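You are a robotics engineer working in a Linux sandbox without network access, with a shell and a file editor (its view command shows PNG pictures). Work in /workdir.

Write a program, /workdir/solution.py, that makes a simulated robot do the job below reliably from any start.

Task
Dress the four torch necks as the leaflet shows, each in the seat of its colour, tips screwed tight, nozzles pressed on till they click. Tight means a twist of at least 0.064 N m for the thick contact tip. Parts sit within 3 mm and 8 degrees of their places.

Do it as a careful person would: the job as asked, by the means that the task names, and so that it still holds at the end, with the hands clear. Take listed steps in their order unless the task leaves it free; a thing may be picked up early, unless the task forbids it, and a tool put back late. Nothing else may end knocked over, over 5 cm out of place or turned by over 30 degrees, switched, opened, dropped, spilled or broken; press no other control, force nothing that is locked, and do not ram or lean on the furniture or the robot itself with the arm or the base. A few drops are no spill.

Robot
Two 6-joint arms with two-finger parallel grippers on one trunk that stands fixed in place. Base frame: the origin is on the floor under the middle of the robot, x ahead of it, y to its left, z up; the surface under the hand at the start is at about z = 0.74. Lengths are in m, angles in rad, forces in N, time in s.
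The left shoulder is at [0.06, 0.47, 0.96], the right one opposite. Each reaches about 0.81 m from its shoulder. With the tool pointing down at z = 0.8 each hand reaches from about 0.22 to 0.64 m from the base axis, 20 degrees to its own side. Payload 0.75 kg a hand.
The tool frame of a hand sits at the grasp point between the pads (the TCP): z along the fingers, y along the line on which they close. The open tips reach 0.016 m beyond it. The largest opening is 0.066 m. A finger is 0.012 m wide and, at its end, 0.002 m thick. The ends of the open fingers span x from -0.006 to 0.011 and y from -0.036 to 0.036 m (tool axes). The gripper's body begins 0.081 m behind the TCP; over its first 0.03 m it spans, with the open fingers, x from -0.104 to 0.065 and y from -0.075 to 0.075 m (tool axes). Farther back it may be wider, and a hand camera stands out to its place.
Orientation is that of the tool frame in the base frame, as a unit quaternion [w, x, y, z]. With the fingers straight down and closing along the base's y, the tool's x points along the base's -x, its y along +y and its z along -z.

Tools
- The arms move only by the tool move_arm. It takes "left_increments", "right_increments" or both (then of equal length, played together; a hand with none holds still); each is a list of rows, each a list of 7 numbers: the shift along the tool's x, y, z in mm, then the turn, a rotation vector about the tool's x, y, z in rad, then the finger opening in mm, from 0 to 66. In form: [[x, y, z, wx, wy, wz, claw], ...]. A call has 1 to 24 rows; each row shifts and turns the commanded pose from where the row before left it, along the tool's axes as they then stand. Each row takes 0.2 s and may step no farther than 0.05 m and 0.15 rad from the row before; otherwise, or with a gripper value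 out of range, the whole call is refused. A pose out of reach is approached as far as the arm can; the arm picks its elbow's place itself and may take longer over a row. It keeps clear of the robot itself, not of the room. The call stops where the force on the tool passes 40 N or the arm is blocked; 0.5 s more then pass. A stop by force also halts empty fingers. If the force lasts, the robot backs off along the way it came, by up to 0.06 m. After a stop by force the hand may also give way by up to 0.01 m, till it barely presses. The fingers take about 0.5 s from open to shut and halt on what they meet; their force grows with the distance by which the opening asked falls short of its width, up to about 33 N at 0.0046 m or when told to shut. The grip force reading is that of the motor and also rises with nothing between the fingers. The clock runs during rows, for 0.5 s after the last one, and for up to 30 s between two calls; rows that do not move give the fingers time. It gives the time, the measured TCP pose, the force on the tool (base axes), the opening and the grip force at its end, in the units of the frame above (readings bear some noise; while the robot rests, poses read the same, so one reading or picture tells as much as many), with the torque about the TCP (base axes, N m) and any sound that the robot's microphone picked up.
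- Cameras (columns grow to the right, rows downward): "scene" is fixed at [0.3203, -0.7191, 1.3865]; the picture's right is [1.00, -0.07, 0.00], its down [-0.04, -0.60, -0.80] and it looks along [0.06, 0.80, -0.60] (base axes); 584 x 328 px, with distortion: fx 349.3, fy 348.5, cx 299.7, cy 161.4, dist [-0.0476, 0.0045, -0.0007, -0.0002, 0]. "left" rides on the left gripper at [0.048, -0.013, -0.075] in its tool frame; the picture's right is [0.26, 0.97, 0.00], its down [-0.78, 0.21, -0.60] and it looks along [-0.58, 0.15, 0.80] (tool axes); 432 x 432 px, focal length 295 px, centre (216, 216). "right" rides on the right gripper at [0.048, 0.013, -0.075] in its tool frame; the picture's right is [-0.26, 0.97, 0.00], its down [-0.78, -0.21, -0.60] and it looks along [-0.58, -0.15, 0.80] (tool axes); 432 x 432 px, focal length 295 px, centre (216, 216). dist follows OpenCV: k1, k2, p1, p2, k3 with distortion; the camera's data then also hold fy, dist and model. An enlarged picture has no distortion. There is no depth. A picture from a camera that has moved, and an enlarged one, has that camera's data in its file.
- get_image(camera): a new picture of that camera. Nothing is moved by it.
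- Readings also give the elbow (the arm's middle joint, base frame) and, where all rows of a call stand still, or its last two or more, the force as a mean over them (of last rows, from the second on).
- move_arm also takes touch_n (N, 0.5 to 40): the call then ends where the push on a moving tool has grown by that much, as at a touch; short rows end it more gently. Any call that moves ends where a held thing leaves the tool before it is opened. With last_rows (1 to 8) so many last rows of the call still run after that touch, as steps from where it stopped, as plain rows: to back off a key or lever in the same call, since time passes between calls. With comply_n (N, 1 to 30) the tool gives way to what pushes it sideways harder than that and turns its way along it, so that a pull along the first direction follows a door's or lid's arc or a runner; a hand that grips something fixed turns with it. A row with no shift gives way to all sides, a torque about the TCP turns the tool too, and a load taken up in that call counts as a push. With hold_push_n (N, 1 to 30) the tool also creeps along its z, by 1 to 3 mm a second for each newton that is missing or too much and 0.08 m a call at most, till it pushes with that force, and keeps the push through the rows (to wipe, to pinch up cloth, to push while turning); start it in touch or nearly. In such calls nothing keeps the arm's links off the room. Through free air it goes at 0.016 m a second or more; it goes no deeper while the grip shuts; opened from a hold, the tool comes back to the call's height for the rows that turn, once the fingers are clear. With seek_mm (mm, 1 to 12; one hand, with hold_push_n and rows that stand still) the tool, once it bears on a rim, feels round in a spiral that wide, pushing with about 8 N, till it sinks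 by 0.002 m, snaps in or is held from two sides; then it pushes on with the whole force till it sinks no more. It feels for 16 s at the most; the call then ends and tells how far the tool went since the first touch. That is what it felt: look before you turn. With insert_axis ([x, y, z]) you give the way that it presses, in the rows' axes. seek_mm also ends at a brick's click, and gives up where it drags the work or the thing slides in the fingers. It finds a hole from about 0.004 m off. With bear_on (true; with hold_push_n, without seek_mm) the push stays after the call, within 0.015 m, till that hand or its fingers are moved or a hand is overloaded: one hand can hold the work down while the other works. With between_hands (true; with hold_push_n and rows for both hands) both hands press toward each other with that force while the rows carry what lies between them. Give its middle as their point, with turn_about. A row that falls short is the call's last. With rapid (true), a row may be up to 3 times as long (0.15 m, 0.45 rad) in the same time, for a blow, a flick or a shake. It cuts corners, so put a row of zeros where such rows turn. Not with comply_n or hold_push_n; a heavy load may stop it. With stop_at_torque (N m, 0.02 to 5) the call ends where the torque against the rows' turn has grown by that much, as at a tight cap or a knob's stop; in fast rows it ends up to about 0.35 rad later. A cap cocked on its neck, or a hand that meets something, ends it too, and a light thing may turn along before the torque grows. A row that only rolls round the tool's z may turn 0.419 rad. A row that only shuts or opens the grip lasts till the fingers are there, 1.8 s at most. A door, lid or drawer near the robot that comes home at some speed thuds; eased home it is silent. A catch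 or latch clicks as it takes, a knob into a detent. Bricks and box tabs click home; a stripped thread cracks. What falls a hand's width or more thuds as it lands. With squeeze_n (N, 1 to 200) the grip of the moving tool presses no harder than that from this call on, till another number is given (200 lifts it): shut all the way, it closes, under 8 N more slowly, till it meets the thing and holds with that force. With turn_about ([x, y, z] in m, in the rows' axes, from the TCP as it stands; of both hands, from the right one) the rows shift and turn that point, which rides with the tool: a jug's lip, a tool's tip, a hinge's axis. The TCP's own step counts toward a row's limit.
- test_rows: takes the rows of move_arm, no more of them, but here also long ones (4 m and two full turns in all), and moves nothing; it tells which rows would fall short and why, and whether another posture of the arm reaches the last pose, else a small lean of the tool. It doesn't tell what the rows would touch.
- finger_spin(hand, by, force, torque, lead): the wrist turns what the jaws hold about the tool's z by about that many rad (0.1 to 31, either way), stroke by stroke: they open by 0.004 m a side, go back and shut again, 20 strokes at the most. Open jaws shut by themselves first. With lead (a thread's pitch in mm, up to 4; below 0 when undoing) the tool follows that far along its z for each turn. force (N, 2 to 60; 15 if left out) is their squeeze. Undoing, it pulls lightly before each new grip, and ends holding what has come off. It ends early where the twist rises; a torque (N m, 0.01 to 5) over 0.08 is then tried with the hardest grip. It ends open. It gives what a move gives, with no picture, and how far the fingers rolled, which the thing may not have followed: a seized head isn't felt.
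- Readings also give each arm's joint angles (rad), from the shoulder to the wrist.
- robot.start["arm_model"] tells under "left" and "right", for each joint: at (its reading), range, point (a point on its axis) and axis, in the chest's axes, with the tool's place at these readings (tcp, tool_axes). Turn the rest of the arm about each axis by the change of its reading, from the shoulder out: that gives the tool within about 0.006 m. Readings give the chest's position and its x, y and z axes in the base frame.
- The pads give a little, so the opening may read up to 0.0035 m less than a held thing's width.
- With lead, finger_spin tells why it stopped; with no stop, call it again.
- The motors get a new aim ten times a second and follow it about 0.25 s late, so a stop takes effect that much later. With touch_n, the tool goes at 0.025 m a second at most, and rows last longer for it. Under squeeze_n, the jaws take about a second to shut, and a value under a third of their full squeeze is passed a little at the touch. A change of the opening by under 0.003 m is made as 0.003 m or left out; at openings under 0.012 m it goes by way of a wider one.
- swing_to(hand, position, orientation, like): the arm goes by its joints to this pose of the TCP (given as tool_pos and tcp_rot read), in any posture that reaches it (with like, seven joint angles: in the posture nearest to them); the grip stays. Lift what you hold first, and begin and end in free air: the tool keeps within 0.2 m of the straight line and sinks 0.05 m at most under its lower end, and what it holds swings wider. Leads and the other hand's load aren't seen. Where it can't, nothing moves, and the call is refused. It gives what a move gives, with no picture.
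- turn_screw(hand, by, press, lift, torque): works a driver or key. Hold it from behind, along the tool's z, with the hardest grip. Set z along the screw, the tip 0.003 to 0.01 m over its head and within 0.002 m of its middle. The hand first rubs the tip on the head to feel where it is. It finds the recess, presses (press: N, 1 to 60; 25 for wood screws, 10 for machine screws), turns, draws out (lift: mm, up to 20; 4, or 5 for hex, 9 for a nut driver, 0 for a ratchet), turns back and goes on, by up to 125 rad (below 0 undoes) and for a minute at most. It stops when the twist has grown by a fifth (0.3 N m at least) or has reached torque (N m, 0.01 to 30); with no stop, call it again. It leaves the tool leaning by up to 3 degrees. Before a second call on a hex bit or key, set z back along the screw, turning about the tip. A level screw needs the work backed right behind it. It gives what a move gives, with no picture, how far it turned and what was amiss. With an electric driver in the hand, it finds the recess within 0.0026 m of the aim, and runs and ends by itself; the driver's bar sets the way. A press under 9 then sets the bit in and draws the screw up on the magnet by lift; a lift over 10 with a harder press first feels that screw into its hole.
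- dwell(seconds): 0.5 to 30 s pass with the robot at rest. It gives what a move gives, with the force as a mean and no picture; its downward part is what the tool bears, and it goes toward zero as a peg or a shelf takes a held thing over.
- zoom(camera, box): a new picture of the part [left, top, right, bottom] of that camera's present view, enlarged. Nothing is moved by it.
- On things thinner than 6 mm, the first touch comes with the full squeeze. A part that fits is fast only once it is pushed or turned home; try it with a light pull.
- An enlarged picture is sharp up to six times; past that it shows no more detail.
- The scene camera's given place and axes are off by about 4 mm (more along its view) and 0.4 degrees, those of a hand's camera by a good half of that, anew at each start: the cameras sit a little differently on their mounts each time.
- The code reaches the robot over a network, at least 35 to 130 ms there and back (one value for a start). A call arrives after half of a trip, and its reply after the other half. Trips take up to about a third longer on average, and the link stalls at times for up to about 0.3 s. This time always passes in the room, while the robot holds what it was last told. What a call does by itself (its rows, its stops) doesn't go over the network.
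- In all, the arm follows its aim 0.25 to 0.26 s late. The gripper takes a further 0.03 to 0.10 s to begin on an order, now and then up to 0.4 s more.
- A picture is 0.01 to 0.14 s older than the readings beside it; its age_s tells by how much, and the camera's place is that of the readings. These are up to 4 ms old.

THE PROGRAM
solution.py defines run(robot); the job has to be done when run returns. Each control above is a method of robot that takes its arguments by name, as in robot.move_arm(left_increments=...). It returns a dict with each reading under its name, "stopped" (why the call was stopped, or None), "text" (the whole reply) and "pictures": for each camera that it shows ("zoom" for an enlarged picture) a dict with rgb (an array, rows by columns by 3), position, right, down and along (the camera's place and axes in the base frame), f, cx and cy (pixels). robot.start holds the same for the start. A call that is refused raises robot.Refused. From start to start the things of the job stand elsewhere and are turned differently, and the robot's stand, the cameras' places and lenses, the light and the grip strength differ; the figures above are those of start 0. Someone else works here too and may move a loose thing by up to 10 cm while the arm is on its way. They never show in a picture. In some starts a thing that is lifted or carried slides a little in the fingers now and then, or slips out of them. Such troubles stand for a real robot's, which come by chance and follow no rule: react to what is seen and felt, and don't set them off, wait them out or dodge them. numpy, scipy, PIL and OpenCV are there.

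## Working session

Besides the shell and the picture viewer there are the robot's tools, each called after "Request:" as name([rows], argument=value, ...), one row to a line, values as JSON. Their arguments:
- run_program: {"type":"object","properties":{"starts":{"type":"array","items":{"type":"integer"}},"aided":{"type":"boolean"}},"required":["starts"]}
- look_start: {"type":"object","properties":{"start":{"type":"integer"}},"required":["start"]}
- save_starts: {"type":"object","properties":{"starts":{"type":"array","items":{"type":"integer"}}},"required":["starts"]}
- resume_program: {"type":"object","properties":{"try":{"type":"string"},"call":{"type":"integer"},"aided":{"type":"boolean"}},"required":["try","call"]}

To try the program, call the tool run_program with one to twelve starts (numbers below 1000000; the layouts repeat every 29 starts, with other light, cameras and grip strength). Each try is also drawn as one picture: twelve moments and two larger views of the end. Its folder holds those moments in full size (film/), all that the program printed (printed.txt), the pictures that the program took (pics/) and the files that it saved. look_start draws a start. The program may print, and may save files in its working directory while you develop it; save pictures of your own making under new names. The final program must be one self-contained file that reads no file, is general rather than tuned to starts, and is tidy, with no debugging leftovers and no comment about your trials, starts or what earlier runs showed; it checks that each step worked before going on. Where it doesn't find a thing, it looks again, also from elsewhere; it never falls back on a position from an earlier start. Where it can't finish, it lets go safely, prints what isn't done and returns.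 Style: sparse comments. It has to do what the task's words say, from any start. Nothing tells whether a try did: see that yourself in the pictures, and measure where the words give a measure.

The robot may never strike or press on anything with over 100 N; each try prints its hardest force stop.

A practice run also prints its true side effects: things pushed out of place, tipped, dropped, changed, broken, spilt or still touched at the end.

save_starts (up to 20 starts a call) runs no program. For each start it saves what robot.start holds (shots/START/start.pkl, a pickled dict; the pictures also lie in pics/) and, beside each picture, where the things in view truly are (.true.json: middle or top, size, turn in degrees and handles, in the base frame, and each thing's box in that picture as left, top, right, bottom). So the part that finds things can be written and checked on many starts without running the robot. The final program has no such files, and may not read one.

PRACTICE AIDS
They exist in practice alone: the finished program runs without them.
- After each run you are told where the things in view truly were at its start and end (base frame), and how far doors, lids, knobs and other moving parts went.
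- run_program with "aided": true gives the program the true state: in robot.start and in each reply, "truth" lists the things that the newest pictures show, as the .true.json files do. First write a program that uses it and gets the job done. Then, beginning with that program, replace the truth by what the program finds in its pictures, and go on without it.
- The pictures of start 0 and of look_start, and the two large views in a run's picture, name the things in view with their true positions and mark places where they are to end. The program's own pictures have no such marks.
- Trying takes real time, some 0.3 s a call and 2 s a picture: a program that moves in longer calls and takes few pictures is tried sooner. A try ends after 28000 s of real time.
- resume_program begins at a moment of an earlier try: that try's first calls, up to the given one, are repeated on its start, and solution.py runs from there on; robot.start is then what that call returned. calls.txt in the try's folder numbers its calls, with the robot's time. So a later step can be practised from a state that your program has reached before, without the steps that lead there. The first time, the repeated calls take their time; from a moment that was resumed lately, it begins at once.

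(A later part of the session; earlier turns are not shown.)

```bash
cd /workdir && cat src/arm.py src/bench.py src/parts.py
```

```text
class Link:
    """The robot and its newest readings."""

    def __init__(self, robot):
        self.robot, self.now = robot, robot.start

    def call(self, name, **args):
        try:
            reply = getattr(self.robot, name)(**args)
        except self.robot.Refused as refusal:
            raise Setback(f"a call was refused: {refusal}") from refusal
        if "clock" in reply:
            self.now = reply
        return reply


class Arm:
    """One arm. Joint vectors are readings; poses are true ones in the world frame, by way of the calibration."""

    # Spread of the errors: joint offsets, base pose, tool pose, sag of shoulder, elbow and wrist.
    SPREAD = np.array([.02, .01, .01, .06, .03, .06, .04, .04, .004, .008, .008, .1,
                       .001, .001, .001, .003, .003, .003, .0003, .001, .001])
    SLACK = np.radians([0.28, 0.72, 0.4, 0.15, 0.15, 0.2])
    DEAD = np.radians([0.02, 0.03, 0.04, 0.12, 0.12, 0.3])
    TRUST = np.array([0.7, 0.65, 0.6, 0.4, 0.4, 0.4])
    STIFFNESS = np.array([110, 250, 220, 80, 95, 30])
    DROOP = np.radians([0, 0.7, -0.1, 0.3, 0, 0])

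    def __init__(self, link, hand):
        self.link, self.hand = link, hand
        self.origin, self.errors, self.sights = np.eye(4), np.zeros(len(self.SPREAD)), []
        self.lens = View(link.now["pictures"][hand])
        self.mount = self.given_mount = inv(self.read_pose()) @ self.lens.given
        self.claw, self.held, self.width, self.clicks = 66.0, None, 0, 0
        self.rest = ik(hand, pose(aim(0, 0), SHOULDER[hand] + (0.22, 0, 0.09)), 1)
        self.resync()

    def reading(self, name):
        return self.link.now[f"{self.hand}_{name}"]

    def read_pose(self):
        return pose(Rotation.from_quat(np.roll(self.reading("tcp_rot"), -1)).as_matrix(), self.reading("tool_pos"))

    @property
    def q(self):
        rough = np.delete(self.reading("joint angles"), 2) * SIGN[self.hand]
        q = ik(self.hand, self.read_pose(), np.copysign(1, rough[4]))
        return q if np.abs(q - rough).max() < 0.03 else rough

    @property
    def T(self):
        return self.model(self.q)

    @property
    def shoulder(self):
        return apply(self.origin, SHOULDER[self.hand] + self.errors[6:9])

    def resync(self, lead=0):
        """Infers the commanded joints from the readings and from how far each command leads its joint."""
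        self.droop = self.DROOP.copy()
        self.cmd = self.q - self.droop + lead

    def base(self, x):
        s = SHOULDER[self.hand]
        return self.origin @ nudged(pose(p=s), x[6:12]) @ pose(p=-s)

    def bend(self, q, x):
        return x[:6] + gravity_torques(self.hand, q) * (0, x[18], x[19], 0, x[20], 0)

    def model(self, q, x=None):
        x = self.errors if x is None else x
        return self.base(x) @ fk(self.hand, q + self.bend(q, x)) @ nudged(np.eye(4), x[12:18])

    def reach(self, T, flip=None):
        """The readings at which the tool is truly at T. Without flip, the wrist stays as near as it can to where it is."""
        x = self.errors
        if flip is None:
            both = [self.reach(T, f) for f in (1, -1)]
            return both[int(np.abs(both[1] - self.q).sum() < np.abs(both[0] - self.q).sum())]
        q = ik(self.hand, inv(self.base(x)) @ T @ inv(nudged(np.eye(4), x[12:18])), flip)
        return q - self.bend(q, x)

    def add_sight(self, view, information):
        """Takes in a view whose pose was fitted to the fixtures."""
        floor = np.diag([3e-4] * 3 + [1e-3] * 3) ** 2
        weight = np.linalg.cholesky(np.linalg.inv(np.linalg.inv(information + 1e-3 * np.eye(6)) + floor)).T
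        self.sights.append((view.q, view.T, weight))
        self.fit_errors()

    def fit_errors(self):
        qs, cameras, weights = map(np.array, zip(*self.sights))

        def residuals(x):
            return (weights @ offset(cameras, self.model(qs, x) @ self.mount)[..., None]).ravel() / 2.5
        self.errors = solve(residuals, self.errors, self.SPREAD * 2.5, 0, 1, 4, len(qs) < 4)[0]

    def picture(self, box=None):
        if box is None:
            view = self.lens = View(self.link.call("get_image", camera=self.hand)["pictures"][self.hand])
        else:
            view = View(self.link.call("zoom", camera=self.hand, box=box)["pictures"]["zoom"], self.lens.gain)
        view.q, view.opening, view.arm, view.T = self.q, self.reading("opening"), self, self.mount
        view.blocked = view.covered([finger_corners(view.opening, side, FINGER[:4]) for side in (-1, 1)])
        view.T = self.model(view.q) @ self.mount
        return view

    def close_up(self, X, size):
        """An enlarged picture of a patch of the given size around X."""
        lens, camera = self.lens, self.T @ self.mount
        half = np.clip(size / 2 * lens.f[0] / apply(inv(camera), X)[2], lens.w / 12, lens.w / 2 - 1)
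        centre = np.clip(lens.project(X, camera), half, lens.w - half)
        return self.picture([*map(float, centre - half), *map(float, centre + half)])

    def fit_mount(self, views, shifts):
        """Places the camera on the hand by the edges of the own fingers, starting from these shifts along each axis."""
        edges = [finger_edges(v.opening) for v in views]

        def fit(*shift):
            x = offset(self.given_mount, shifted(self.mount, np.array(shift)))
            for reach in (8, 5, 3, 2):
                found = [(v, E, *v.find_edges(E, reach, nudged(self.given_mount, x), False)) for v, E in zip(views, edges)]

                def residuals(y):
                    T = nudged(self.given_mount, y)
                    return np.concatenate([((v.project(E[i, :3], T) - uv) * n).sum(1) for v, E, i, uv, n in found])
                x, r, _ = solve(residuals, x, [0.0025] * 3 + [0.003] * 3, 0, max(0.5, reach / 3), 2)
            return np.sum(np.abs(r) < 0.6) / sum(map(len, edges)), nudged(self.given_mount, x)
        share, self.mount = max(map(fit, *combinations(shifts, shifts, shifts)), key=lambda f: f[0])
        return share

    @property
    def slipped(self):
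        return self.held is not None and self.reading("opening") < self.width - 0.003

    def send(self, path, **options):
        """Plays a list of commanded joint vectors."""
        poses = fk(self.hand, [self.cmd] + list(path))
        steps = inv(poses[:-1]) @ poses[1:]
        rows = np.column_stack([1e3 * steps[:, :3, 3], rotvec(steps[:, :3, :3]), np.full(len(steps), self.claw)]).tolist()
        for i in range(0, len(rows), 24):
            reply = self.link.call("move_arm", **{f"{self.hand}_increments": rows[i:i + 24]}, **options)
            self.clicks += any(line.startswith("heard") and ("snap" in line or "click" in line) for line in reply["text"].splitlines())
            self.cmd = path[min(i + 24, len(rows)) - 1]
            if reply["stopped"]:
                self.cmd, self.droop = self.q, self.DROOP.copy()
                if "seek_mm" not in options:
                    raise Setback(reply["stopped"])
            if self.slipped:
                raise Setback(f"the {self.held} has slipped")

    def follow(self, targets, step=0.045, force=None, point=(0, 0, 0)):
        """Leads the joints through these readings, with their friction allowed for.

        In touch with something, force is what a point of the tool is to exert at the end.
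        """
        if np.isnan(targets).any():
            raise Setback("out of reach")
        path, last, start = [], self.cmd, self.q
        at = start
        for q in targets:
            move = np.where(np.abs(q - at) > self.DEAD, q - at, 0)
            lead = self.SLACK * np.sign(move)
            taut, at = at - self.droop + lead, at + move
            goals = [taut + move]
            if force is not None:
                goals[0] += (force @ self.base(self.errors)[:3, :3]) @ jacobian(self.hand, at, point) / self.STIFFNESS
            elif np.abs(taut - last).max() > 0.003 and np.abs(move).max() > 0.01:
                goals.insert(0, taut)
            for goal in goals:
                path += list(between(self.hand, last, goal, step, 0.14))
                last = goal
        self.send(path + [last])
        if force is None:
            seen = self.cmd - self.q + self.droop
            slid = (self.q - start) * np.sign(lead) > self.DEAD
            held = np.clip(seen, -self.SLACK, self.SLACK) - seen
            if np.abs(np.diff([start] + list(targets), axis=0)).sum(0).max() > 0.3:
                self.resync(lead)
            else:
                self.droop += np.where(slid, self.TRUST * (lead - seen), held)

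    def glide(self, T, step=0.02, **options):
        """Moves the tool to T along a straight line."""
        A, targets = self.T, [self.q]
        d = offset(A, T)
        n = int(max(np.linalg.norm(d[:3]) / step, np.linalg.norm(d[3:]) / 0.12)) + 1
        for i in range(1, n + 1):
            both = [self.reach(nudged(A, d * i / n), flip) for flip in (1, -1)]
            targets.append(min(both, key=lambda q: np.abs(q - targets[-1]).sum()))
        self.follow(targets[1:], 1.5 * step, **options)

    def rates(self, point):
        return self.base(self.errors)[:3, :3] @ jacobian(self.hand, self.q, point)

    def home_in(self, point, goal, within, weights=np.eye(3), tries=6):
        """Brings a point of the tool to goal, with as few joints moved as will do."""
        for _ in range(tries):
            e, J = weights @ (goal - apply(self.T, point)), weights @ self.rates(point)
            if np.linalg.norm(e) < within:
                break
            moves = [np.linalg.pinv(J * (*use, 0, 0, 0), 0.02) @ e for use in np.ndindex(2, 2, 2)][1:]
            self.follow([self.q + min(moves, key=lambda m: ((J @ m - e) ** 2).sum() + (np.abs(m) > 1e-9).sum() * 1e-7)])

    def sink(self, point, mouth, depth):
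        """Lowers a point of the tool through mouth by the shoulder alone, so that the other joints' friction adds no error."""
        rate = self.rates(point)[:, 1]
        way = rate / -rate[2]
        self.home_in(point, mouth - 0.004 * way, 0.0004, np.eye(3) + np.outer(way + 0.3 * EZ, EZ))
        for extra in (0, 0.002):
            left = apply(self.T, point)[2] - mouth[2] + depth
            if left > 0.001:
                self.follow([self.q + (left + extra) / -rate[2] * np.eye(6)[1]], 0.006, np.zeros(3))

    def seek(self):
        """Feels round for the hole under what is held, and pushes into it."""
        self.send([self.cmd] * 2, hold_push_n=8, seek_mm=3, insert_axis=(-self.T[2, :3]).tolist())
        self.resync()

    def grip(self, opening, squeeze=200):
        self.claw = float(np.clip(1e3 * opening, 0, 66))
        self.send([self.cmd] * 2, squeeze_n=squeeze)
        return self.reading("opening")

    def clamp(self):
        """Shuts the fingers gently, so that the hand can give way, and then with all their force."""
        self.grip(0, 12)
        return self.grip(0)


def between(hand, a, b, step, angle):
    """Joint vectors from a to b whose tool poses are at most a step and an angle apart."""
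    n = 1
    while True:
        path = np.linspace(a, b, n + 1)
        poses = fk(hand, path)
        d = offset(poses[:-1], poses[1:])
        over = max(np.linalg.norm(d[:, :3], axis=1).max() / step, np.linalg.norm(d[:, 3:], axis=1).max() / angle,
                   np.abs(path[1] - path[0]).max() / (1.5 * angle))
        if over <= 1:
            return path[1:]
        n = max(n + 1, int(n * over))


def fixture_costs(view):
    """Model points of the yellow tip rest and of the labels, each with a map of the distance to its colour."""
    r, g, b = np.moveaxis(view.rgb, -1, 0)
    top = view.rgb.max(-1) + 10
    yellow = (np.minimum(r, g) - b) / top > 0.4
    label = ((b - r) / top > 0.25) | (((r - g) / top > 0.4) & ((g - b) / top < 0.12)) | ((g - np.maximum(r, b)) / top > 0.18)
    rest = [(-0.115 + x, y, TIP_REST[1, 2]) for x in (-0.01, 0.01) for y in np.linspace(-0.09, 0.09, 14)]
    labels = [c + (x, y, 0) for c in LABELS for x in (-0.003, 0.003) for y in (-0.014, 0, 0.014)]
    around = [c + (x, y, 0) for c in LABELS for x, y in ((0.018, 0.015), (0.018, -0.015), (0, 0.036))]
    out = []
    for X, mask in ((rest, yellow), (labels, label), (around, ~(label | yellow))):
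        d = np.minimum(cv2.distanceTransform((~mask).astype(np.uint8), cv2.DIST_L2, 3), 12)
        d[view.blocked > 0] = 7
        out.append((np.array(X), d))
    return out


def mismatch(view, costs, R, p):
    """The mean colour distance, in pixels, for each of many moves of the fixtures."""
    total = 0
    for X, d in costs:
        uv = view.project(np.einsum("kij,nj->kni", R, X) + p[:, None])
        total = total + np.where(view.free(uv, False), view.sample(d, uv), 7).sum(1)
    return total / sum(len(X) for X, _ in costs)


def search_fixtures(view):
    """The pose of the fixtures in the frame of the view, and the mismatch."""
    costs, best = fixture_costs(view), (None, np.inf)
    centre = view.on_plane(np.array([[view.w / 2, view.h / 2.5]]), TABLE)[0] * (1, 1, 0)
    grid = np.arange(-0.36, 0.361, 0.009)
    p = centre + np.stack(np.meshgrid(grid, grid, [0]), -1).reshape(-1, 3)
    for yaw in np.arange(-0.6, 0.61, 0.06):
        c = mismatch(view, costs, np.broadcast_to(rz(yaw), (len(p), 3, 3)), p)
        if c.min() < best[1]:
            best = pose(rz(yaw), p[c.argmin()]), c.min()
    return best


def turn_to_fixtures(view, span):
    """Turns the camera until the colours of the fixtures lie where the model has them."""
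    costs, eye, w = fixture_costs(view), view.T[:3, 3], np.zeros(3)
    for span, n in ((span, 15), (span / 7, 7)):
        g = np.linspace(-span, span, n)
        W = w + np.stack(np.meshgrid(g, g, g), -1).reshape(-1, 3)
        R = Rotation.from_rotvec(W).as_matrix()
        w = W[(mismatch(view, costs, R, eye - R @ eye) + 15 * (W ** 2).sum(1)).argmin()]
    view.T = pose(rot(-w) @ view.T[:3, :3], eye)


def fit_fixtures(view, hidden, reaches, spread):
    """Fits the camera's pose to the fixtures' edges; gives the information, or None where the fit is poor."""
    start, x = view.T, np.zeros(6)
    E = fixture_edges(start[:3, 3])
    E = E[~hidden(E[:, :3], start[:3, 3])]
    for reach in reaches:
        i, uv, n = view.find_edges(E, reach, nudged(start, x))
        if len(i) < 40:
            return None
        x, r, H = solve(lambda y: ((view.project(E[i, :3], nudged(start, y)) - uv) * n).sum(1),
                        x, spread, 0, max(0.5, reach / 3), 3)
    close = np.abs(r) < 0.7
    if close.sum() < 60 or close.mean() < 0.55:
        return None
    view.T = nudged(start, x)
    return H


def fit_shape(shape, sights, place, spread, reaches, extra=None, start=0):
    """Fits place(x) to the part's edges. A sight is a view, its camera's pose and a test for hidden points.

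    Reaches are in mm. Gives the pose, the share of edge points found where expected, and their number.
    """
    x, share, count = np.zeros(len(spread)) + start, 0, 0
    for reach in reaches:
        found, T, count = [], place(x), 0
        for view, camera, hidden in sights:
            eye = camera[:3, 3]
            pixel = np.linalg.norm(apply(T, shape.length / 2 * EZ) - eye) / view.f[0]
            E = shape.edges(apply(inv(T), eye), max(0.001, 1.5 * pixel))
            if extra:
                E = np.vstack([E, extra(apply(inv(T), eye))])
            W = moved(T, E)
            seen = view.free(view.project(W[:, :3], camera), hidden is None)
            if hidden:
                seen &= ~hidden(W[:, :3], eye)
            i, uv, n = view.find_edges(W[seen], max(1.5, 1e-3 * reach / pixel), camera, False)
            found.append((view, camera, E[seen][i, :3], uv, n, max(0.6 * pixel, 2e-4, 3e-4 * reach) / pixel))
            count += seen.sum()
        if sum(len(f[2]) for f in found) < 8:
            return T, 0, count

        def residuals(y):
            P = place(y)
            return np.concatenate([((v.project(apply(P, X), c) - uv) * n).sum(1) / s for v, c, X, uv, n, s in found])
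        x, r, _ = solve(residuals, x, spread, 0, 1, 3)
        share = (np.abs(r) < 1.3).sum() / count
    return place(x), share, count


def support(fit):
    """How many more edge points a fit has found than chance would."""
    return (fit[1] - 0.35) * fit[2]


def fit_on_table(shape, T, sights, reaches=(4, 2, 1, 0.5), rolled=True):
    """Fits a part's place and turn, with its height and lean kept; a lying one is tried from several starts."""
    middle, upright = apply(T, shape.length / 2 * EZ), abs(T[2, 2]) > 0.8
    pivot = apply(T, 0.056 * EZ) if shape is NOZZLE else middle

    def fit(along, aside, yaw):
        def place(x):
            return pose(rz(yaw + x[2]), pivot + (x[0], x[1], 0) + along * T[:3, 2] + aside * np.cross(EZ, T[:3, 2])) @ shifted(T, -pivot)
        return fit_shape(shape, sights, place, [0.006, 0.006, 1e-6 if upright else 0.3], reaches)
    starts = [(0, 0, 0), (-0.006, 0, 0), (0.006, 0, 0), (0, 0, -0.2), (0, 0, 0.2), (0, 0, -0.4), (0, 0, 0.4)]
    starts += [(0, aside, 0) for aside in (-0.006, 0.006, -0.012, 0.012)] * rolled
    return max((fit(*start) for start in starts[:1 if upright else None]), key=support)


def foot_edges(eye):
    """The outline of a neck's foot, a box with rounded edges."""
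    E = box_outline((-0.0059, -0.0079, 0.001), (0.0059, 0.0079, 0.019), eye, WARM, (18, 22, 20))
    E = E[E[:, 2] < 0.0185]
    out = np.cross(E[:, 3:6], E[:, :3] - eye)
    E[:, 6:9] = out / np.linalg.norm(out, axis=1)[:, None] * np.sign((out * E[:, 6:9]).sum(1))[:, None]
    E[:, :3] += 0.001 * E[:, 6:9]
    return E[~behind_post(E[:, :3], eye, (0, 0), 0.0146, 0.0196, 0.027)]


def fit_in_hand(shape, T, views, reaches, spread=0.004, extra=None):
    """Fits a held part's pose in the tool frame; the pads keep it near their middle plane."""
    sights = [(v, v.arm.mount, lambda X, eye, v=v: behind_fingers(X, eye, v.opening)) for v in views]
    pivot = apply(T, np.clip(apply(inv(T), 0.008 * EZ)[2], 0, shape.length) * EZ)
    across = unit(np.cross(T[:3, 2], EY + 1e-6 * EX))

    def place(x):
        R = rot(x[3] * EY) @ rot(x[4] * across) @ rot(x[5] * T[:3, 2])
        return pose(p=pivot + x[:3]) @ pose(R) @ shifted(T, -pivot)

    def fit(x=0, z=0, swing=0):
        spreads = [spread, 0.001, spread, 25 * spread, 0.04, 0.2 if extra else 1e-6]
        return fit_shape(shape, sights, place, spreads, reaches, extra, (x, 0, z, swing, 0, 0))
    fits = [fit()]
    if fits[0][1] < 0.75 and not extra:
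        fits += map(fit, *combinations((-0.005, 0, 0.005), (-0.005, 0, 0.005), (-0.35, 0, 0.35)))
    return max(fits, key=lambda f: f[1] - 0.002 * np.sum((offset(T, f[0]) * (250, 250, 250, 5, 5, 5)) ** 2))


class Stack:
    """The upper end of a neck with what is on it, to be fitted as one."""

    length = 0.24

    def __init__(self, parts):
        self.parts = [(t.shape, pose(p=LEVELS[t.shape][2] * EZ)) for t in parts]

    def edges(self, eye, pitch):
        E = []
        for shape, T in self.parts:
            own = moved(T, shape.edges(eye - T[:3, 3], pitch))
            hidden = [other.covers(P, own[:, :3], eye) for other, P in self.parts if other is not shape]
            E.append(own[~np.any(hidden + [own[:, 2] < 0.078], 0)])
        return np.vstack(E)


class Socket:
    """The mouth of an empty seat and its label, in the frame of a neck that stands in it."""

    length = 2 * FOOT

    @staticmethod
    def edges(eye, pitch):
        mouth, label = FOOT * EZ, LABELS[0] - SEATS[0] + FOOT * EZ
        return np.vstack([rect_edge(mouth, 0.0075, 0.0097, DARK, 14, 16), rect_edge(label, 0.0076, 0.0201, DARK, 6, 16),
                          rect_edge(label, 0.0057, 0.0182, BRIGHT, 6, 16)])


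def fit_shifted(shape, T, sights, spread, reaches=(3, 1.5, 0.8, 0.5)):
    """Fits a place near T, from several starts; the farther off a fit ends, the more edges it has to find."""
    across = unit(np.cross(T[:3, 3] - sights[0][1][:3, 3], EZ))
    starts = [0, -0.0025 * across, 0.0025 * across, -0.0018 * EZ, 0.0018 * EZ]
    fits = [fit_shape(shape, sights, lambda x: shifted(T, x), spread, reaches, start=start) for start in starts]
    return max(fits, key=lambda fit: fit[1] - 0.003 * np.sum(((fit[0] - T)[:3, 3] / spread) ** 2))


def find_foot(T, view):
    """Turns a held neck about its length until its foot matches the picture."""
    def match(P):
        E = moved(P, foot_edges(apply(inv(P), view.arm.mount[:3, 3])))
        i, uv, n = view.find_edges(E, 5, view.arm.mount, False)
        return np.exp(-((view.project(E[i, :3], view.arm.mount) - uv) * n).sum(1) ** 2 / 18).sum() / len(E)
    return max(T @ pose(rz(np.arange(0, np.pi, 0.07))), key=match)


def sight(world, view, skip=()):
    """A view with its camera's pose and a test for the points of the world that it cannot show."""
    tool, held = view.T @ inv(view.arm.mount), view.arm.held

    def hidden(X, eye):
        out = world.hidden(X, eye, skip) | behind_fingers(apply(inv(tool), X), apply(inv(tool), eye), view.opening)
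        return out | held.shape.covers(tool @ held.T, X, eye) if held else out
    return view, view.T, hidden
```

```bash
cd /workdir && cat src/find.py; cat src/dev.py; cat r1.py
```

```text
def find_leaflet(views):
    """Triangulates the print on the leaflet and lays a plane through it."""
    sift, marks, points = cv2.SIFT_create(500), [], []
    for v in views:
        far = v.on_plane(np.stack(np.meshgrid(np.arange(v.w), np.arange(v.h)), -1), TABLE)[..., 0] > 0.12
        keys, looks = sift.detectAndCompute(np.clip(v.rgb.mean(2), 0, 255).astype(np.uint8), np.uint8(far & (v.blocked == 0)))
        if len(keys) > 20:
            marks.append((v.T[:3, 3], unit(v.rays(np.array([k.pt for k in keys]) + 0.5)), looks))
    for k, (eye, rays, looks) in enumerate(marks):
        for other_eye, other_rays, other_looks in marks[:k]:
            pairs = [(a.queryIdx, a.trainIdx) for a, b in cv2.BFMatcher().knnMatch(looks, other_looks, 2) if a.distance < 0.75 * b.distance]
            if pairs:
                a, b, gap = rays[np.array(pairs)[:, 0]], other_rays[np.array(pairs)[:, 1]], other_eye - eye
                n = np.cross(a, b)
                size = np.maximum(np.linalg.norm(n, axis=1), 1e-6)
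                X = eye + a * ((np.cross(gap, b) * n).sum(1) / size ** 2)[:, None]
                points += list(X[(size > 0.15) & (np.abs(n @ gap) < 0.002 * size) & (X[:, 2] > TABLE + 0.015) & (X[:, 0] > 0.1)])
    if len(points) < 60:
        return None
    P, best = np.array(points), []
    for a, b, c in np.random.default_rng(0).choice(P, (400, 3)):
        n = np.cross(b - a, c - a)
        if np.linalg.norm(n) > 1e-4 and abs(unit(n)[0]) > 0.6:
            best = max(best, P[np.abs((P - a) @ unit(n)) < 0.003], key=len)
    if len(best) < 50:
        return None
    middle = best.mean(0)
    n = np.linalg.svd(best - middle, full_matrices=False)[2][2]
    n *= -np.sign(n[0])
    R, slope = rz(np.arctan2(-n[1], -n[0])), np.arccos(n[2])
    T = pose(R, middle - (middle[2] - TABLE) * (EZ + R[:, 0] / np.tan(slope)))
    y = np.sort(apply(inv(T), best)[:, 1])
    left = leaflet_side(views, T, slope, min(y[2], y[-3] - LEAFLET_WIDTH), max(y[-3], y[2] + LEAFLET_WIDTH))
    return Leaflet(T, left - 0.004, left + LEAFLET_WIDTH + 0.004, slope)


def leaflet_side(views, T, slope, lo, hi):
    """Where, between lo and hi, the bright board begins."""
    y, up = np.meshgrid(np.arange(lo - 0.01, hi + 0.01, 0.002), np.arange(0.02, 0.13, 0.005))
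    X, steps, n = apply(T, np.dstack([up * np.cos(slope), y, up * np.sin(slope)])), 0, round(LEAFLET_WIDTH / 0.002)
    for v in views:
        uv = v.project(X)
        seen = v.free(uv.reshape(-1, 2)).reshape(y.shape) & (v.depth(X) > 0.05)
        light = np.where(seen, np.log(v.sample(v.rgb, uv).mean(-1) + 12), np.nan)
        steps = steps + np.nansum(np.clip(light[:, 2:] - light[:, :-2], -0.15, 0.15), 0)
    return y[0, 1 + np.argmax(steps[:-n] - steps[n:])]


def warmth(rgb):
    """How much each pixel looks like copper or like the orange of the rings."""
    r, g, b = np.moveaxis(rgb, -1, 0)
    hue = (g - b) / np.maximum(r - b, 1)
    return np.clip(((r - b) / (r + 12) - 0.16) / 0.16, 0, 1) * np.clip((0.68 - hue) / 0.08, 0, 1) * np.clip((hue - 0.06) / 0.06, 0, 1)


class Overview:
    """Maps of a patch of the table, merged from several views: warmth, lightness and detail at a given height."""

    CELL = 0.0015

    def __init__(self, world, views, area, floor=TABLE):
        self.floor, self.sources = floor, []
        self.xy = np.stack(np.meshgrid(*(np.arange(a, b, self.CELL) for a, b in area.T), indexing="ij"), -1)
        solids = [world.leaflet.corners] + [corners(*b) for b in world.boxes[:4] if b[1, 2] > floor + 0.002]
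        solids += [apply(t.T, t.shape.shell) for t in world.things if t.station is not None]
        for v in views:
            free = 1 - v.covered(solids)
            grey = np.log(v.rgb.mean(2) + 12)
            light = grey - np.log(cv2.medianBlur(np.clip(v.rgb.mean(2), 0, 255).astype(np.uint8), 51) + np.float32(12))
            smooth = cv2.GaussianBlur(grey, (0, 0), 0.8)
            detail = cv2.dilate(smooth, np.ones((5, 5))) - cv2.erode(smooth, np.ones((5, 5)))
            layers = [warmth(v.rgb), np.clip(2.5 * light, -1, 1), np.clip(6 * detail - 0.4, 0, 1), np.ones_like(grey)]
            self.sources.append((v, (np.dstack(layers) * free[..., None]).astype(np.float32)))

    def at(self, height):
        X = np.dstack([self.xy, np.full(self.xy.shape[:2], self.floor + height)])
        total = np.zeros(X.shape[:2] + (4,), np.float32)
        for v, layers in self.sources:
            d = v.T[:3, 3] - X
            weight = (d[..., 2] ** 2 / (d ** 2).sum(-1)) ** 2 * (v.depth(X) > 0.05)
            total += v.sample(layers, v.project(X), cv2.BORDER_CONSTANT) * weight[..., None].astype(np.float32)
        return total[..., :3] / (total[..., 3:] + 0.02), np.minimum(total[..., 3] * 10, 1)


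def band(u, v, u0, u1, r0, r1):
    return (u > u0) & (u < u1) & (np.abs(v) < r0 + (r1 - r0) * (u - u0) / (u1 - u0))


def patterns(shape, upright, yaw):
    """Height and terms (map, weight, region) that tell a part in the maps; regions are given in mm."""
    x, y = np.meshgrid(*[1e3 * Overview.CELL * np.arange(-n, n + 1) for n in [int((shape.length / 2 + 0.02) / Overview.CELL)] * 2],
                       indexing="ij")
    r, u, v = np.hypot(x, y), x * np.cos(yaw) + y * np.sin(yaw), y * np.cos(yaw) - x * np.sin(yaw)
    if shape is RING:
        return 0.009, [(0, 1, (r > 11) & (r < 15)), (0, -0.6, r < 7), (0, -0.6, (r > 19) & (r < 23))]
    if shape is DIFFUSER and upright:
        return 0.019, [(1, 0.9, (r > 7.5) & (r < 10)), (1, -0.5, r < 6.3), (1, -0.4, (r > 11.3) & (r < 13.5)), (0, -1, r < 11)]
    if shape is NOZZLE and upright:
        return 0.06, [(0, 1, (r > 8) & (r < 11)), (0, -1, (r > 17) & (r < 21))]
    if shape is TIP:
        return 0.006, [(0, 1, band(u, v, -16, 16, 4.5, 4.5)), (0, -1.5, band(u, v, -23, 23, 12, 12) & ~band(u, v, -19, 19, 8, 8))]
    if shape is NOZZLE:
        cone = band(u, v, 13, 32, 12, 9)
        return 0.013, [(0, 0.7, cone), (0, -0.7, band(u, v, -5, 40, 20, 17) & ~band(u, v, 9, 36, 16, 13)),
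                       (2, 0.4, band(u, v, -32, 8, 12, 12))]
    half, radius = 500 * shape.length, 1e3 * shape.radius
    return shape.radius, [(2, 0.9, band(u, v, -half, half, radius, radius)), (0, -1, band(u, v, -half, half, radius, radius)),
                          (2, -0.9, band(u, v, -half - 12, half + 12, radius + 12, radius + 12)
                           & ~band(u, v, -half - 6, half + 6, radius + 6, radius + 6))]


def resting(shape, upright, xy, yaw, floor=TABLE):
    """The pose of a part with its middle over xy; a lying one points its top toward yaw."""
    if upright:
        return pose(p=(*xy, floor))
    R = rz(yaw) @ ry(np.pi / 2)
    return pose(R, np.array((*xy, floor + shape.radius)) - R[:, 2] * shape.length / 2)


def candidates(overview, shape, upright):
    """The likeliest poses of a kind of part, each with its score."""
    yaws = [0] if upright else np.arange(0, 6.28 if shape is NOZZLE else 3.14, np.pi / 12)
    maps, scores = overview.at(patterns(shape, upright, 0)[0])[0], []
    for yaw in yaws:
        terms = patterns(shape, upright, yaw)[1]
        scores.append(sum(cv2.filter2D(maps[..., k].copy(), -1, sum(w * m / m.sum() for i, w, m in terms if i == k).astype(np.float32),
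                                       borderType=cv2.BORDER_CONSTANT) for k in {t[0] for t in terms}))
    best, turn_of = np.max(scores, 0), np.argmax(scores, 0)
    peaks = np.argwhere((best >= cv2.dilate(best, np.ones((13, 13)))) & (best > 0.3))
    return sorted(((best[i, j], resting(shape, upright, overview.xy[i, j], yaws[turn_of[i, j]], overview.floor)) for i, j in peaks),
                  key=lambda c: -c[0])[:12]


# Kinds of part and whether they stand: as they are laid out, and as they may fall.
USUAL = ((RING, True), (NOZZLE, False), (DIFFUSER, True), (TIP, False))
FALLEN = ((NECK, False), (NOZZLE, True), (DIFFUSER, False))


def clearness(world, view, thing):
    X, eye = apply(thing.T, thing.shape.shell[::5]), view.T[:3, 3]
    seen = view.free(view.project(X)) & (view.depth(X) > 0.05) & ~world.hidden(X, eye)
    return seen.mean() ** 2 / np.linalg.norm(thing.middle - eye)


def is_taken(world, thing):
    axis = apply(thing.T, np.outer((0.25, 0.5, 0.75), thing.shape.length * EZ))
    return world.gaps(axis, world.phantoms).min() < 0.4 * min(thing.shape.radius, thing.shape.length / 2)


def verified(world, views, overview, shape, upright):
    """The candidates for a kind of part, fitted to their edges, each with its merit; the best first."""
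    found = []
    for score, T in candidates(overview, shape, upright):
        thing = Thing(shape, T)
        afloat = overview.floor > TABLE and box_distance(thing.middle * (1, 1, 0) + 0.76 * EZ, *RAIL) > 0
        if not afloat and not is_taken(world, thing):
            best = sorted(views, key=lambda v: -clearness(world, v, thing))[:3]
            fitted, share, _ = fit_on_table(shape, T, [sight(world, v) for v in best], (4, 2, 1.5), False)
            thing.T = fitted if share > 0.4 else T
            doubts = sum(g.shape is shape and np.linalg.norm(g.middle - thing.middle) < 0.012 for g in world.ghosts)
            found.append((score + share - 0.15 * doubts, thing))
    return sorted(found, key=lambda f: -f[0])


def find_parts(world, views, needed):
    """Adds the loose parts that the views show with the needed merit, up to four of a kind."""
    rail = RAIL[:, :2] + [[-0.03], [0.03]]
    for area, floor, kinds in ((WORK_AREA, TABLE, USUAL + FALLEN), (rail, RAIL_TOP, USUAL + FALLEN)):
        overview = None
        for shape, upright in kinds:
            if world.missing(shape):
                overview = overview or Overview(world, views, area, floor)
                for merit, thing in verified(world, views, overview, shape, upright):
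                    if merit > needed and world.missing(shape) and not is_taken(world, thing):
                        thing.turn_known &= merit > 1.2
                        world.things.append(thing)


def colour_of(world, views, points):
    """The hue shares of the points that points(eye) gives, over all views that show them."""
    seen = [np.zeros((0, 3))]
    for v in views:
        X = points(v.T[:3, 3])
        X = X[v.free(v.project(X)) & (v.depth(X) > 0.05) & ~world.hidden(X, v.T[:3, 3])]
        if len(X):
            seen.append(v.sample(v.rgb, v.project(X)))
    seen = np.vstack(seen)
    if len(seen) < 6:
        raise Setback("a colour cannot be seen")
    return np.median(seen / seen.sum(1, keepdims=True), 0)


def read_colours(world, views):
    """Names the seats by their labels and gives each neck the name of the label that is most like it."""
    names = {"white": (1, 1, 1), "red": (4, 1, 1), "green": (1, 2.5, 1.3), "blue": (1, 1.8, 4)}
    necks = [t for t in world.things if t.shape is NECK]
    labels = [colour_of(world, views, lambda eye: c + np.outer((-0.01, 0, 0.01), EY)) for c in LABELS]
    sleeves = [colour_of(world, views, lambda eye: apply(t.T, np.outer((0.036, 0.044, 0.052, 0.06), EZ))
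                         + 0.0135 * unit((eye - t.middle) * (1, 1, 0))) for t in necks]

    def pairs(a, b):
        return zip(*linear_sum_assignment(np.linalg.norm(np.array(a)[:, None] - np.array(b), axis=-1)))
    for i, j in pairs(labels, [np.divide(c, sum(c)) for c in names.values()]):
        world.seats[i].colour = list(names)[j]
    for i, j in pairs(sleeves, labels):
        necks[i].colour = world.seats[j].colour


import pickle, time, copy
np.set_printoptions(precision=4, suppress=True, linewidth=170)
LOG = []
_call = Link.call
def _logged(self, name, **k):
    r = _call(self, name, **k)
    LOG.append(None)
    if name not in ('get_image', 'zoom') and JOB is not None:
        hand = k.get('hand') or ('left' if 'left_increments' in k else 'right'); a = JOB.arms[hand == 'right']; self.now = r if 'clock' in r else self.now
        rows = k.get(hand + '_increments', [])
        with open('moves.txt', 'a') as f:
            print('#%d %.1f %s n%d' % (len(LOG), r.get('clock', 0), hand[0], len(rows)), 'p', mm(a.T[:3, 3]), 'q', np.degrees(a.q).round(1), 'F', r.get(hand + '_ft_force'), 'M', r.get(hand + '_wrist_torque'),
                  'op', r.get(hand + '_opening'), r.get(hand + '_grip_force'), {x: y for x, y in k.items() if 'increments' not in x} or '', (r.get('stopped') or '')[:200],
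                  *[l[:120] for l in r['text'].splitlines() if l.startswith('heard')], file=f)
        if 'seek_mm' in k or name != 'move_arm': open('moves.txt', 'a').write('    ' + ' | '.join(l for l in r['text'].splitlines() if not l.startswith(('left_', 'right_', 'chest', 'clock')))[:500] + '\n')
    return r
Link.call = _logged
VIEWS = []
_pic = Arm.picture
def _picture(self, *a, **k):
    v = _pic(self, *a, **k); v.call = len(LOG); v.hand = self.hand; return v
Arm.picture = _picture
def _vstate(self):
    d = {k: v for k, v in self.__dict__.items() if k not in ('rgb', 'blocked')}
    d['raw'] = np.clip(np.round(self.rgb / self.gain), 0, 255).astype(np.uint8); d['blk'] = np.packbits(self.blocked)
    if LIGHT[0]: d['raw'] = _key(d['raw'])
    return d
import hashlib, glob
LIGHT = [False]; PICS = {}
def _key(raw): return hashlib.md5(np.ascontiguousarray(raw[100:110]).tobytes()).hexdigest()
def _vset(self, d):
    if isinstance(d['raw'], str): d['raw'] = cv2.imread(PICS[d['raw']])[..., ::-1] if d['raw'] in PICS else np.zeros((d['h'], d['w'], 3), np.uint8)
    self.__dict__.update(d); self.rgb = d['raw'].astype(np.float32) * d['gain']
    self.blocked = np.unpackbits(d['blk'])[:self.h * self.w].reshape(self.h, self.w)
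View.__getstate__ = _vstate; View.__setstate__ = _vset
Link.__getstate__ = lambda s: {'now': {k: v for k, v in s.now.items() if k != 'pictures'}}
def plain(o):
    return o
def dump(name, obj):
    class P(pickle.Pickler):
        def reducer_override(self, o):
            if isinstance(o, type) and globals().get(o.__name__) is o and o.__module__ == __name__ :
                return eval, ('__import__("sys").modules["builtins"].DEVG[%r]' % o.__name__,)
            if isinstance(o, Shape):
                return eval, ('__import__("sys").modules["builtins"].DEVG[%r]' % o.name.upper(),)
            return NotImplemented
    with open(name, 'wb') as f: P(f).dump(obj)
World.ghosts = World.phantoms = []; World.daring = 0; Job.trouble = None
import builtins; builtins.DEVG = globals()
def light(name, obj):
    LIGHT[0] = True; dump(name, obj); LIGHT[0] = False
def undump(name):
    d = os.path.dirname(name)
    if d not in PICS and 'state' not in name:
        PICS[d] = 1
        for f in glob.glob(d + '/pics/*.png'): PICS[_key(cv2.imread(f)[..., ::-1])] = f
    with open(name, 'rb') as f: return pickle.load(f)
def rep(a, T=None, tag=''):
    e = '' if T is None else 'err %s' % (offset(T, a.T) * [1e3, 1e3, 1e3, 57.3, 57.3, 57.3]).round(2)
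    print(tag, a.hand[0], '#%d t %.1f' % (len(LOG), a.link.now['clock']), (a.T[:3, 3] * 1e3).round(1), e, 'F', a.reading('ft_force'), 'op', a.reading('opening'), a.reading('grip_force'))
def draw(v, E, s=1.0, col=(0, 255, 255), im=None, r=1.0):
    if im is None: im = cv2.resize(np.clip(v.rgb[..., ::-1], 0, 255).astype(np.uint8), None, fx=s, fy=s, interpolation=cv2.INTER_CUBIC)
    for p in v.project(E[:, :3]):
        if abs(p).max() < 2000: cv2.circle(im, (int((p[0] * s - .5) * 16), int((p[1] * s - .5) * 16)), int(16 * r), col, -1, cv2.LINE_AA, 4)
    return im

import sys, os, traceback
NOTES = None; JOB = None
def note(*a):
    global NOTES
    if JOB is None: return
    if NOTES is None: NOTES = open('notes.txt', 'a')
    print('#%d %.0f' % (len(LOG), JOB.arms[0].link.now['clock']), *a, file=NOTES); NOTES.flush()
def mm(x, d=1): return (np.asarray(x) * 1e3).round(d)
def overlay(tag, shape, T, sights, extra=None):
    if JOB is None: return
    ims = []
    for v, cam, hid in sights[:2]:
        eye = cam[:3, 3]; E = shape.edges(apply(inv(T), eye), 0.002)
        if extra: E = np.vstack([E, extra(apply(inv(T), eye))])
        E = moved(T, E)
        if hid: E = E[~hid(E[:, :3], eye)]
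        keep = v.T; v.T = cam; ims.append(draw(v, E, r=0.8)); v.T = keep
    cv2.imwrite('f%04d_%s.jpg' % (len(LOG), tag), np.hstack(ims), [1, 85])
    light('f%04d_%s.pkl' % (len(LOG), tag), (shape, T, [s[0] for s in sights], JOB.world))
def wrap_fn(name, after):
    f = globals()[name]
    def g(*a, **k):
        r = f(*a, **k); after(sys._getframe(1).f_code.co_name, r, *a, **k); return r
    globals()[name] = g
def _table(who, r, shape, T, sights, *a):
    if who != 'verified':
        note('  table', shape.name, '%.2f/%d' % r[1:], mm(offset(T, r[0])[[0, 1, 5]])); overlay('table%d' % (r[1] * 100), shape, r[0], sights)
def _hand(who, r, shape, T, views, reaches, spread=0, extra=None):
    W = views[0].arm.T @ r[0]
    note('  hand', shape.name, '%.2f/%d' % r[1:], mm(offset(T, r[0])), 'yaw %.1f' % np.degrees(np.arctan2(W[1, 0], W[0, 0])) if extra else '')
    overlay('hand', shape, r[0], [(v, v.arm.mount, lambda X, eye, v=v: behind_fingers(X, eye, v.opening)) for v in views], extra)
BEST = [None]
def _shifted(who, r, shape, T, sights, *a):
    if who == '<genexpr>':
        if BEST[0] is None or BEST[0][0][1] < r[1]: BEST[0] = r, shape, sights
        return
    note('  ' + who, getattr(shape, 'name', 'target'), '%.2f/%d' % r[1:], mm(r[0][:3, 3] - T[:3, 3])); overlay(who, shape, r[0], sights)
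wrap_fn('fit_on_table', _table); wrap_fn('fit_in_hand', _hand); wrap_fn('fit_shifted', _shifted)
def wrap_m(cls, name, before=None, after=None):
    f = getattr(cls, name)
    def g(self, *a, **k):
        if before: before(self, *a, **k)
        r = None
        try:
            r = f(self, *a, **k); return r
        finally:
            if after: after(self, r, *a, **k)
    g.__name__ = name; setattr(cls, name, g)
def deg(x): return np.degrees(x).round().astype(int)
def _hold(h): return '%s cost %.1f tilt %d az %d op %.0f skew %.1f q %s' % (h.arm.hand, h.cost, deg(np.arccos(-h.T[2, 2])), deg(np.arctan2(h.T[1, 2], h.T[0, 2])), h.opening * 1e3, h.skew, deg(h.arm.reach(h.T, h.flip)))
FITS = []
wrap_fn('fit_shape', lambda who, r, *a, **k: who == 'fit' and FITS.append(r))
def _confirm(s, r, t, views):
    b = max(FITS[-(3 if t.shape is TIP else len(np.arange(LEVELS[t.shape][2], LEVELS[t.shape][0], 0.004))):], key=lambda f: (f[1] - 0.35) * f[2]); FITS.clear()
    note('  confirm' if r is not None else '  UNSEEN', t, '%.2f/%d' % b[1:], 'proud', mm(t.proud, 2), 'home', t.home); overlay('confirm', t.shape, b[0], [sight(s.world, v, [t]) for v in views])
def _state(s, *a):
    global JOB
    s.n = len(LOG); dump('state%04d.pkl' % len(LOG), s)
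if 'Job' in globals():
    wrap_m(Worker, 'take', lambda s, t, h: note('TAKE', t, mm(t.middle, 0), _hold(h)), lambda s, r, t, h: note('  width', mm(h.arm.width)))
    wrap_m(Worker, 'push', lambda s, t, h, e: note('DRAG', t, mm(t.middle, 0), _hold(h), 'from', mm(apply(h.T, FINGERTIP), 0), 'to', mm(apply(e, FINGERTIP), 0)))
    wrap_m(Worker, 'inspect', lambda s, t: note('INSPECT', t, mm(t.middle, 0)))
    wrap_m(Worker, 'set_down', lambda s, a, *w: note('SETDOWN', a.held))
    wrap_m(Worker, 'let_go', lambda s, a, T, st=None: note('  letgo', mm(T[:3, 3], 0), 'err', mm((a.T @ a.held.T)[:3, 3] - T[:3, 3]), 'op', a.reading('opening'), 'clicks', a.clicks))
    wrap_m(Worker, 'put', lambda s, a, st, az, f: note('PUT', a.held, st, a.hand, 'az', deg(az), 'q', deg(a.reach(st.T @ pose(rz(az), LEVELS[a.held.shape][2] * EZ) @ inv(a.held.T), f))))
    wrap_m(Worker, 'press_again', lambda s, t: note('PRESS', t, t.station))
    wrap_m(Worker, 'screw', lambda s, t: note('SCREW', t.station))
    wrap_m(Worker, 'measure', None, _confirm)
    wrap_m(Worker, 'travel', None, lambda s, r, a, g: np.abs(a.q - g).max() > 0.08 and note('  travel missed', deg(g), deg(a.q)))
    wrap_m(Arm, 'sink', None, lambda a, r, p, m, d: note('  sink', mm(apply(a.T, p) - m), 'F', a.reading('ft_force'), 'op', a.reading('opening')))
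    wrap_m(Arm, 'seek', lambda a: setattr(a, 'p0', (a.T @ a.held.T)[:3, 3]), lambda a, r: note('  seek', mm((a.T @ a.held.T)[:3, 3] - a.p0) if a.held else '', 'F', a.reading('ft_force')))
    wrap_m(Arm, 'fit_mount', None, lambda a, r, v, *s: note('mount', a.hand, len(v), r, mm(offset(a.given_mount, a.mount))))
    wrap_m(Job, 'take_sight', lambda s, v, sp: setattr(v, 'T0', v.T), lambda s, r, v, sp: note('  sight', r, '%d/%.2f' % getattr(v, 'quality', (0, 0)), mm([np.linalg.norm(x) for x in np.split(offset(v.T0, v.T), 2)])))
    wrap_m(Job, 'survey', lambda s, *a: a and dump('views.pkl', list(a[0])), lambda s, r, *a: note('SURVEY', [(t.shape.name[0], *mm(t.middle[:2], 0).astype(int).tolist()) for t in s.world.loose()], 'leaflet', mm(s.world.leaflet.T[:2, 3], 0)))
    wrap_m(Job, 'recover', lambda s: note('RECOVER'))
    for n in ('clear_corners', 'next_neck', 'next_part'): wrap_m(Job, n, _state)
    wrap_m(Job, '__init__', lambda s, r: None, lambda s, r, rb: globals().__setitem__('JOB', s))
    def _sb(self, *a):
        Exception.__init__(self, *a); note('!! SETBACK', *a, '<', *[f.name for f in traceback.extract_stack()[-9:-1] if f.name != 'g'][::-1][:5])
    Setback.__init__ = _sb
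def resumed(robot, path):
    global JOB
    JOB = j = undump(path); link = j.arms[0].link; link.robot = robot; link.now = robot.start; LOG[:] = [None] * j.n
    return j

_run = run
def run(robot):
    try:
        if robot.start['clock'] > 1:
            job = resumed(robot, STATE); job.get_bearings = lambda: None
            if any(job.world.stack(s) for s in job.world.seats): job.clear_corners = lambda: None
            try: job.work()
            except Setback as e: print('giving up', e)
            job.wind_up(); job.report()
        else:
            _run(robot)
    except Exception:
        traceback.print_exc(file=sys.stdout)
    print('cpu %.0f' % time.process_time(), 'calls', len(LOG))
STATE = '/workdir/runs/033_start2/state1097.pkl'
```

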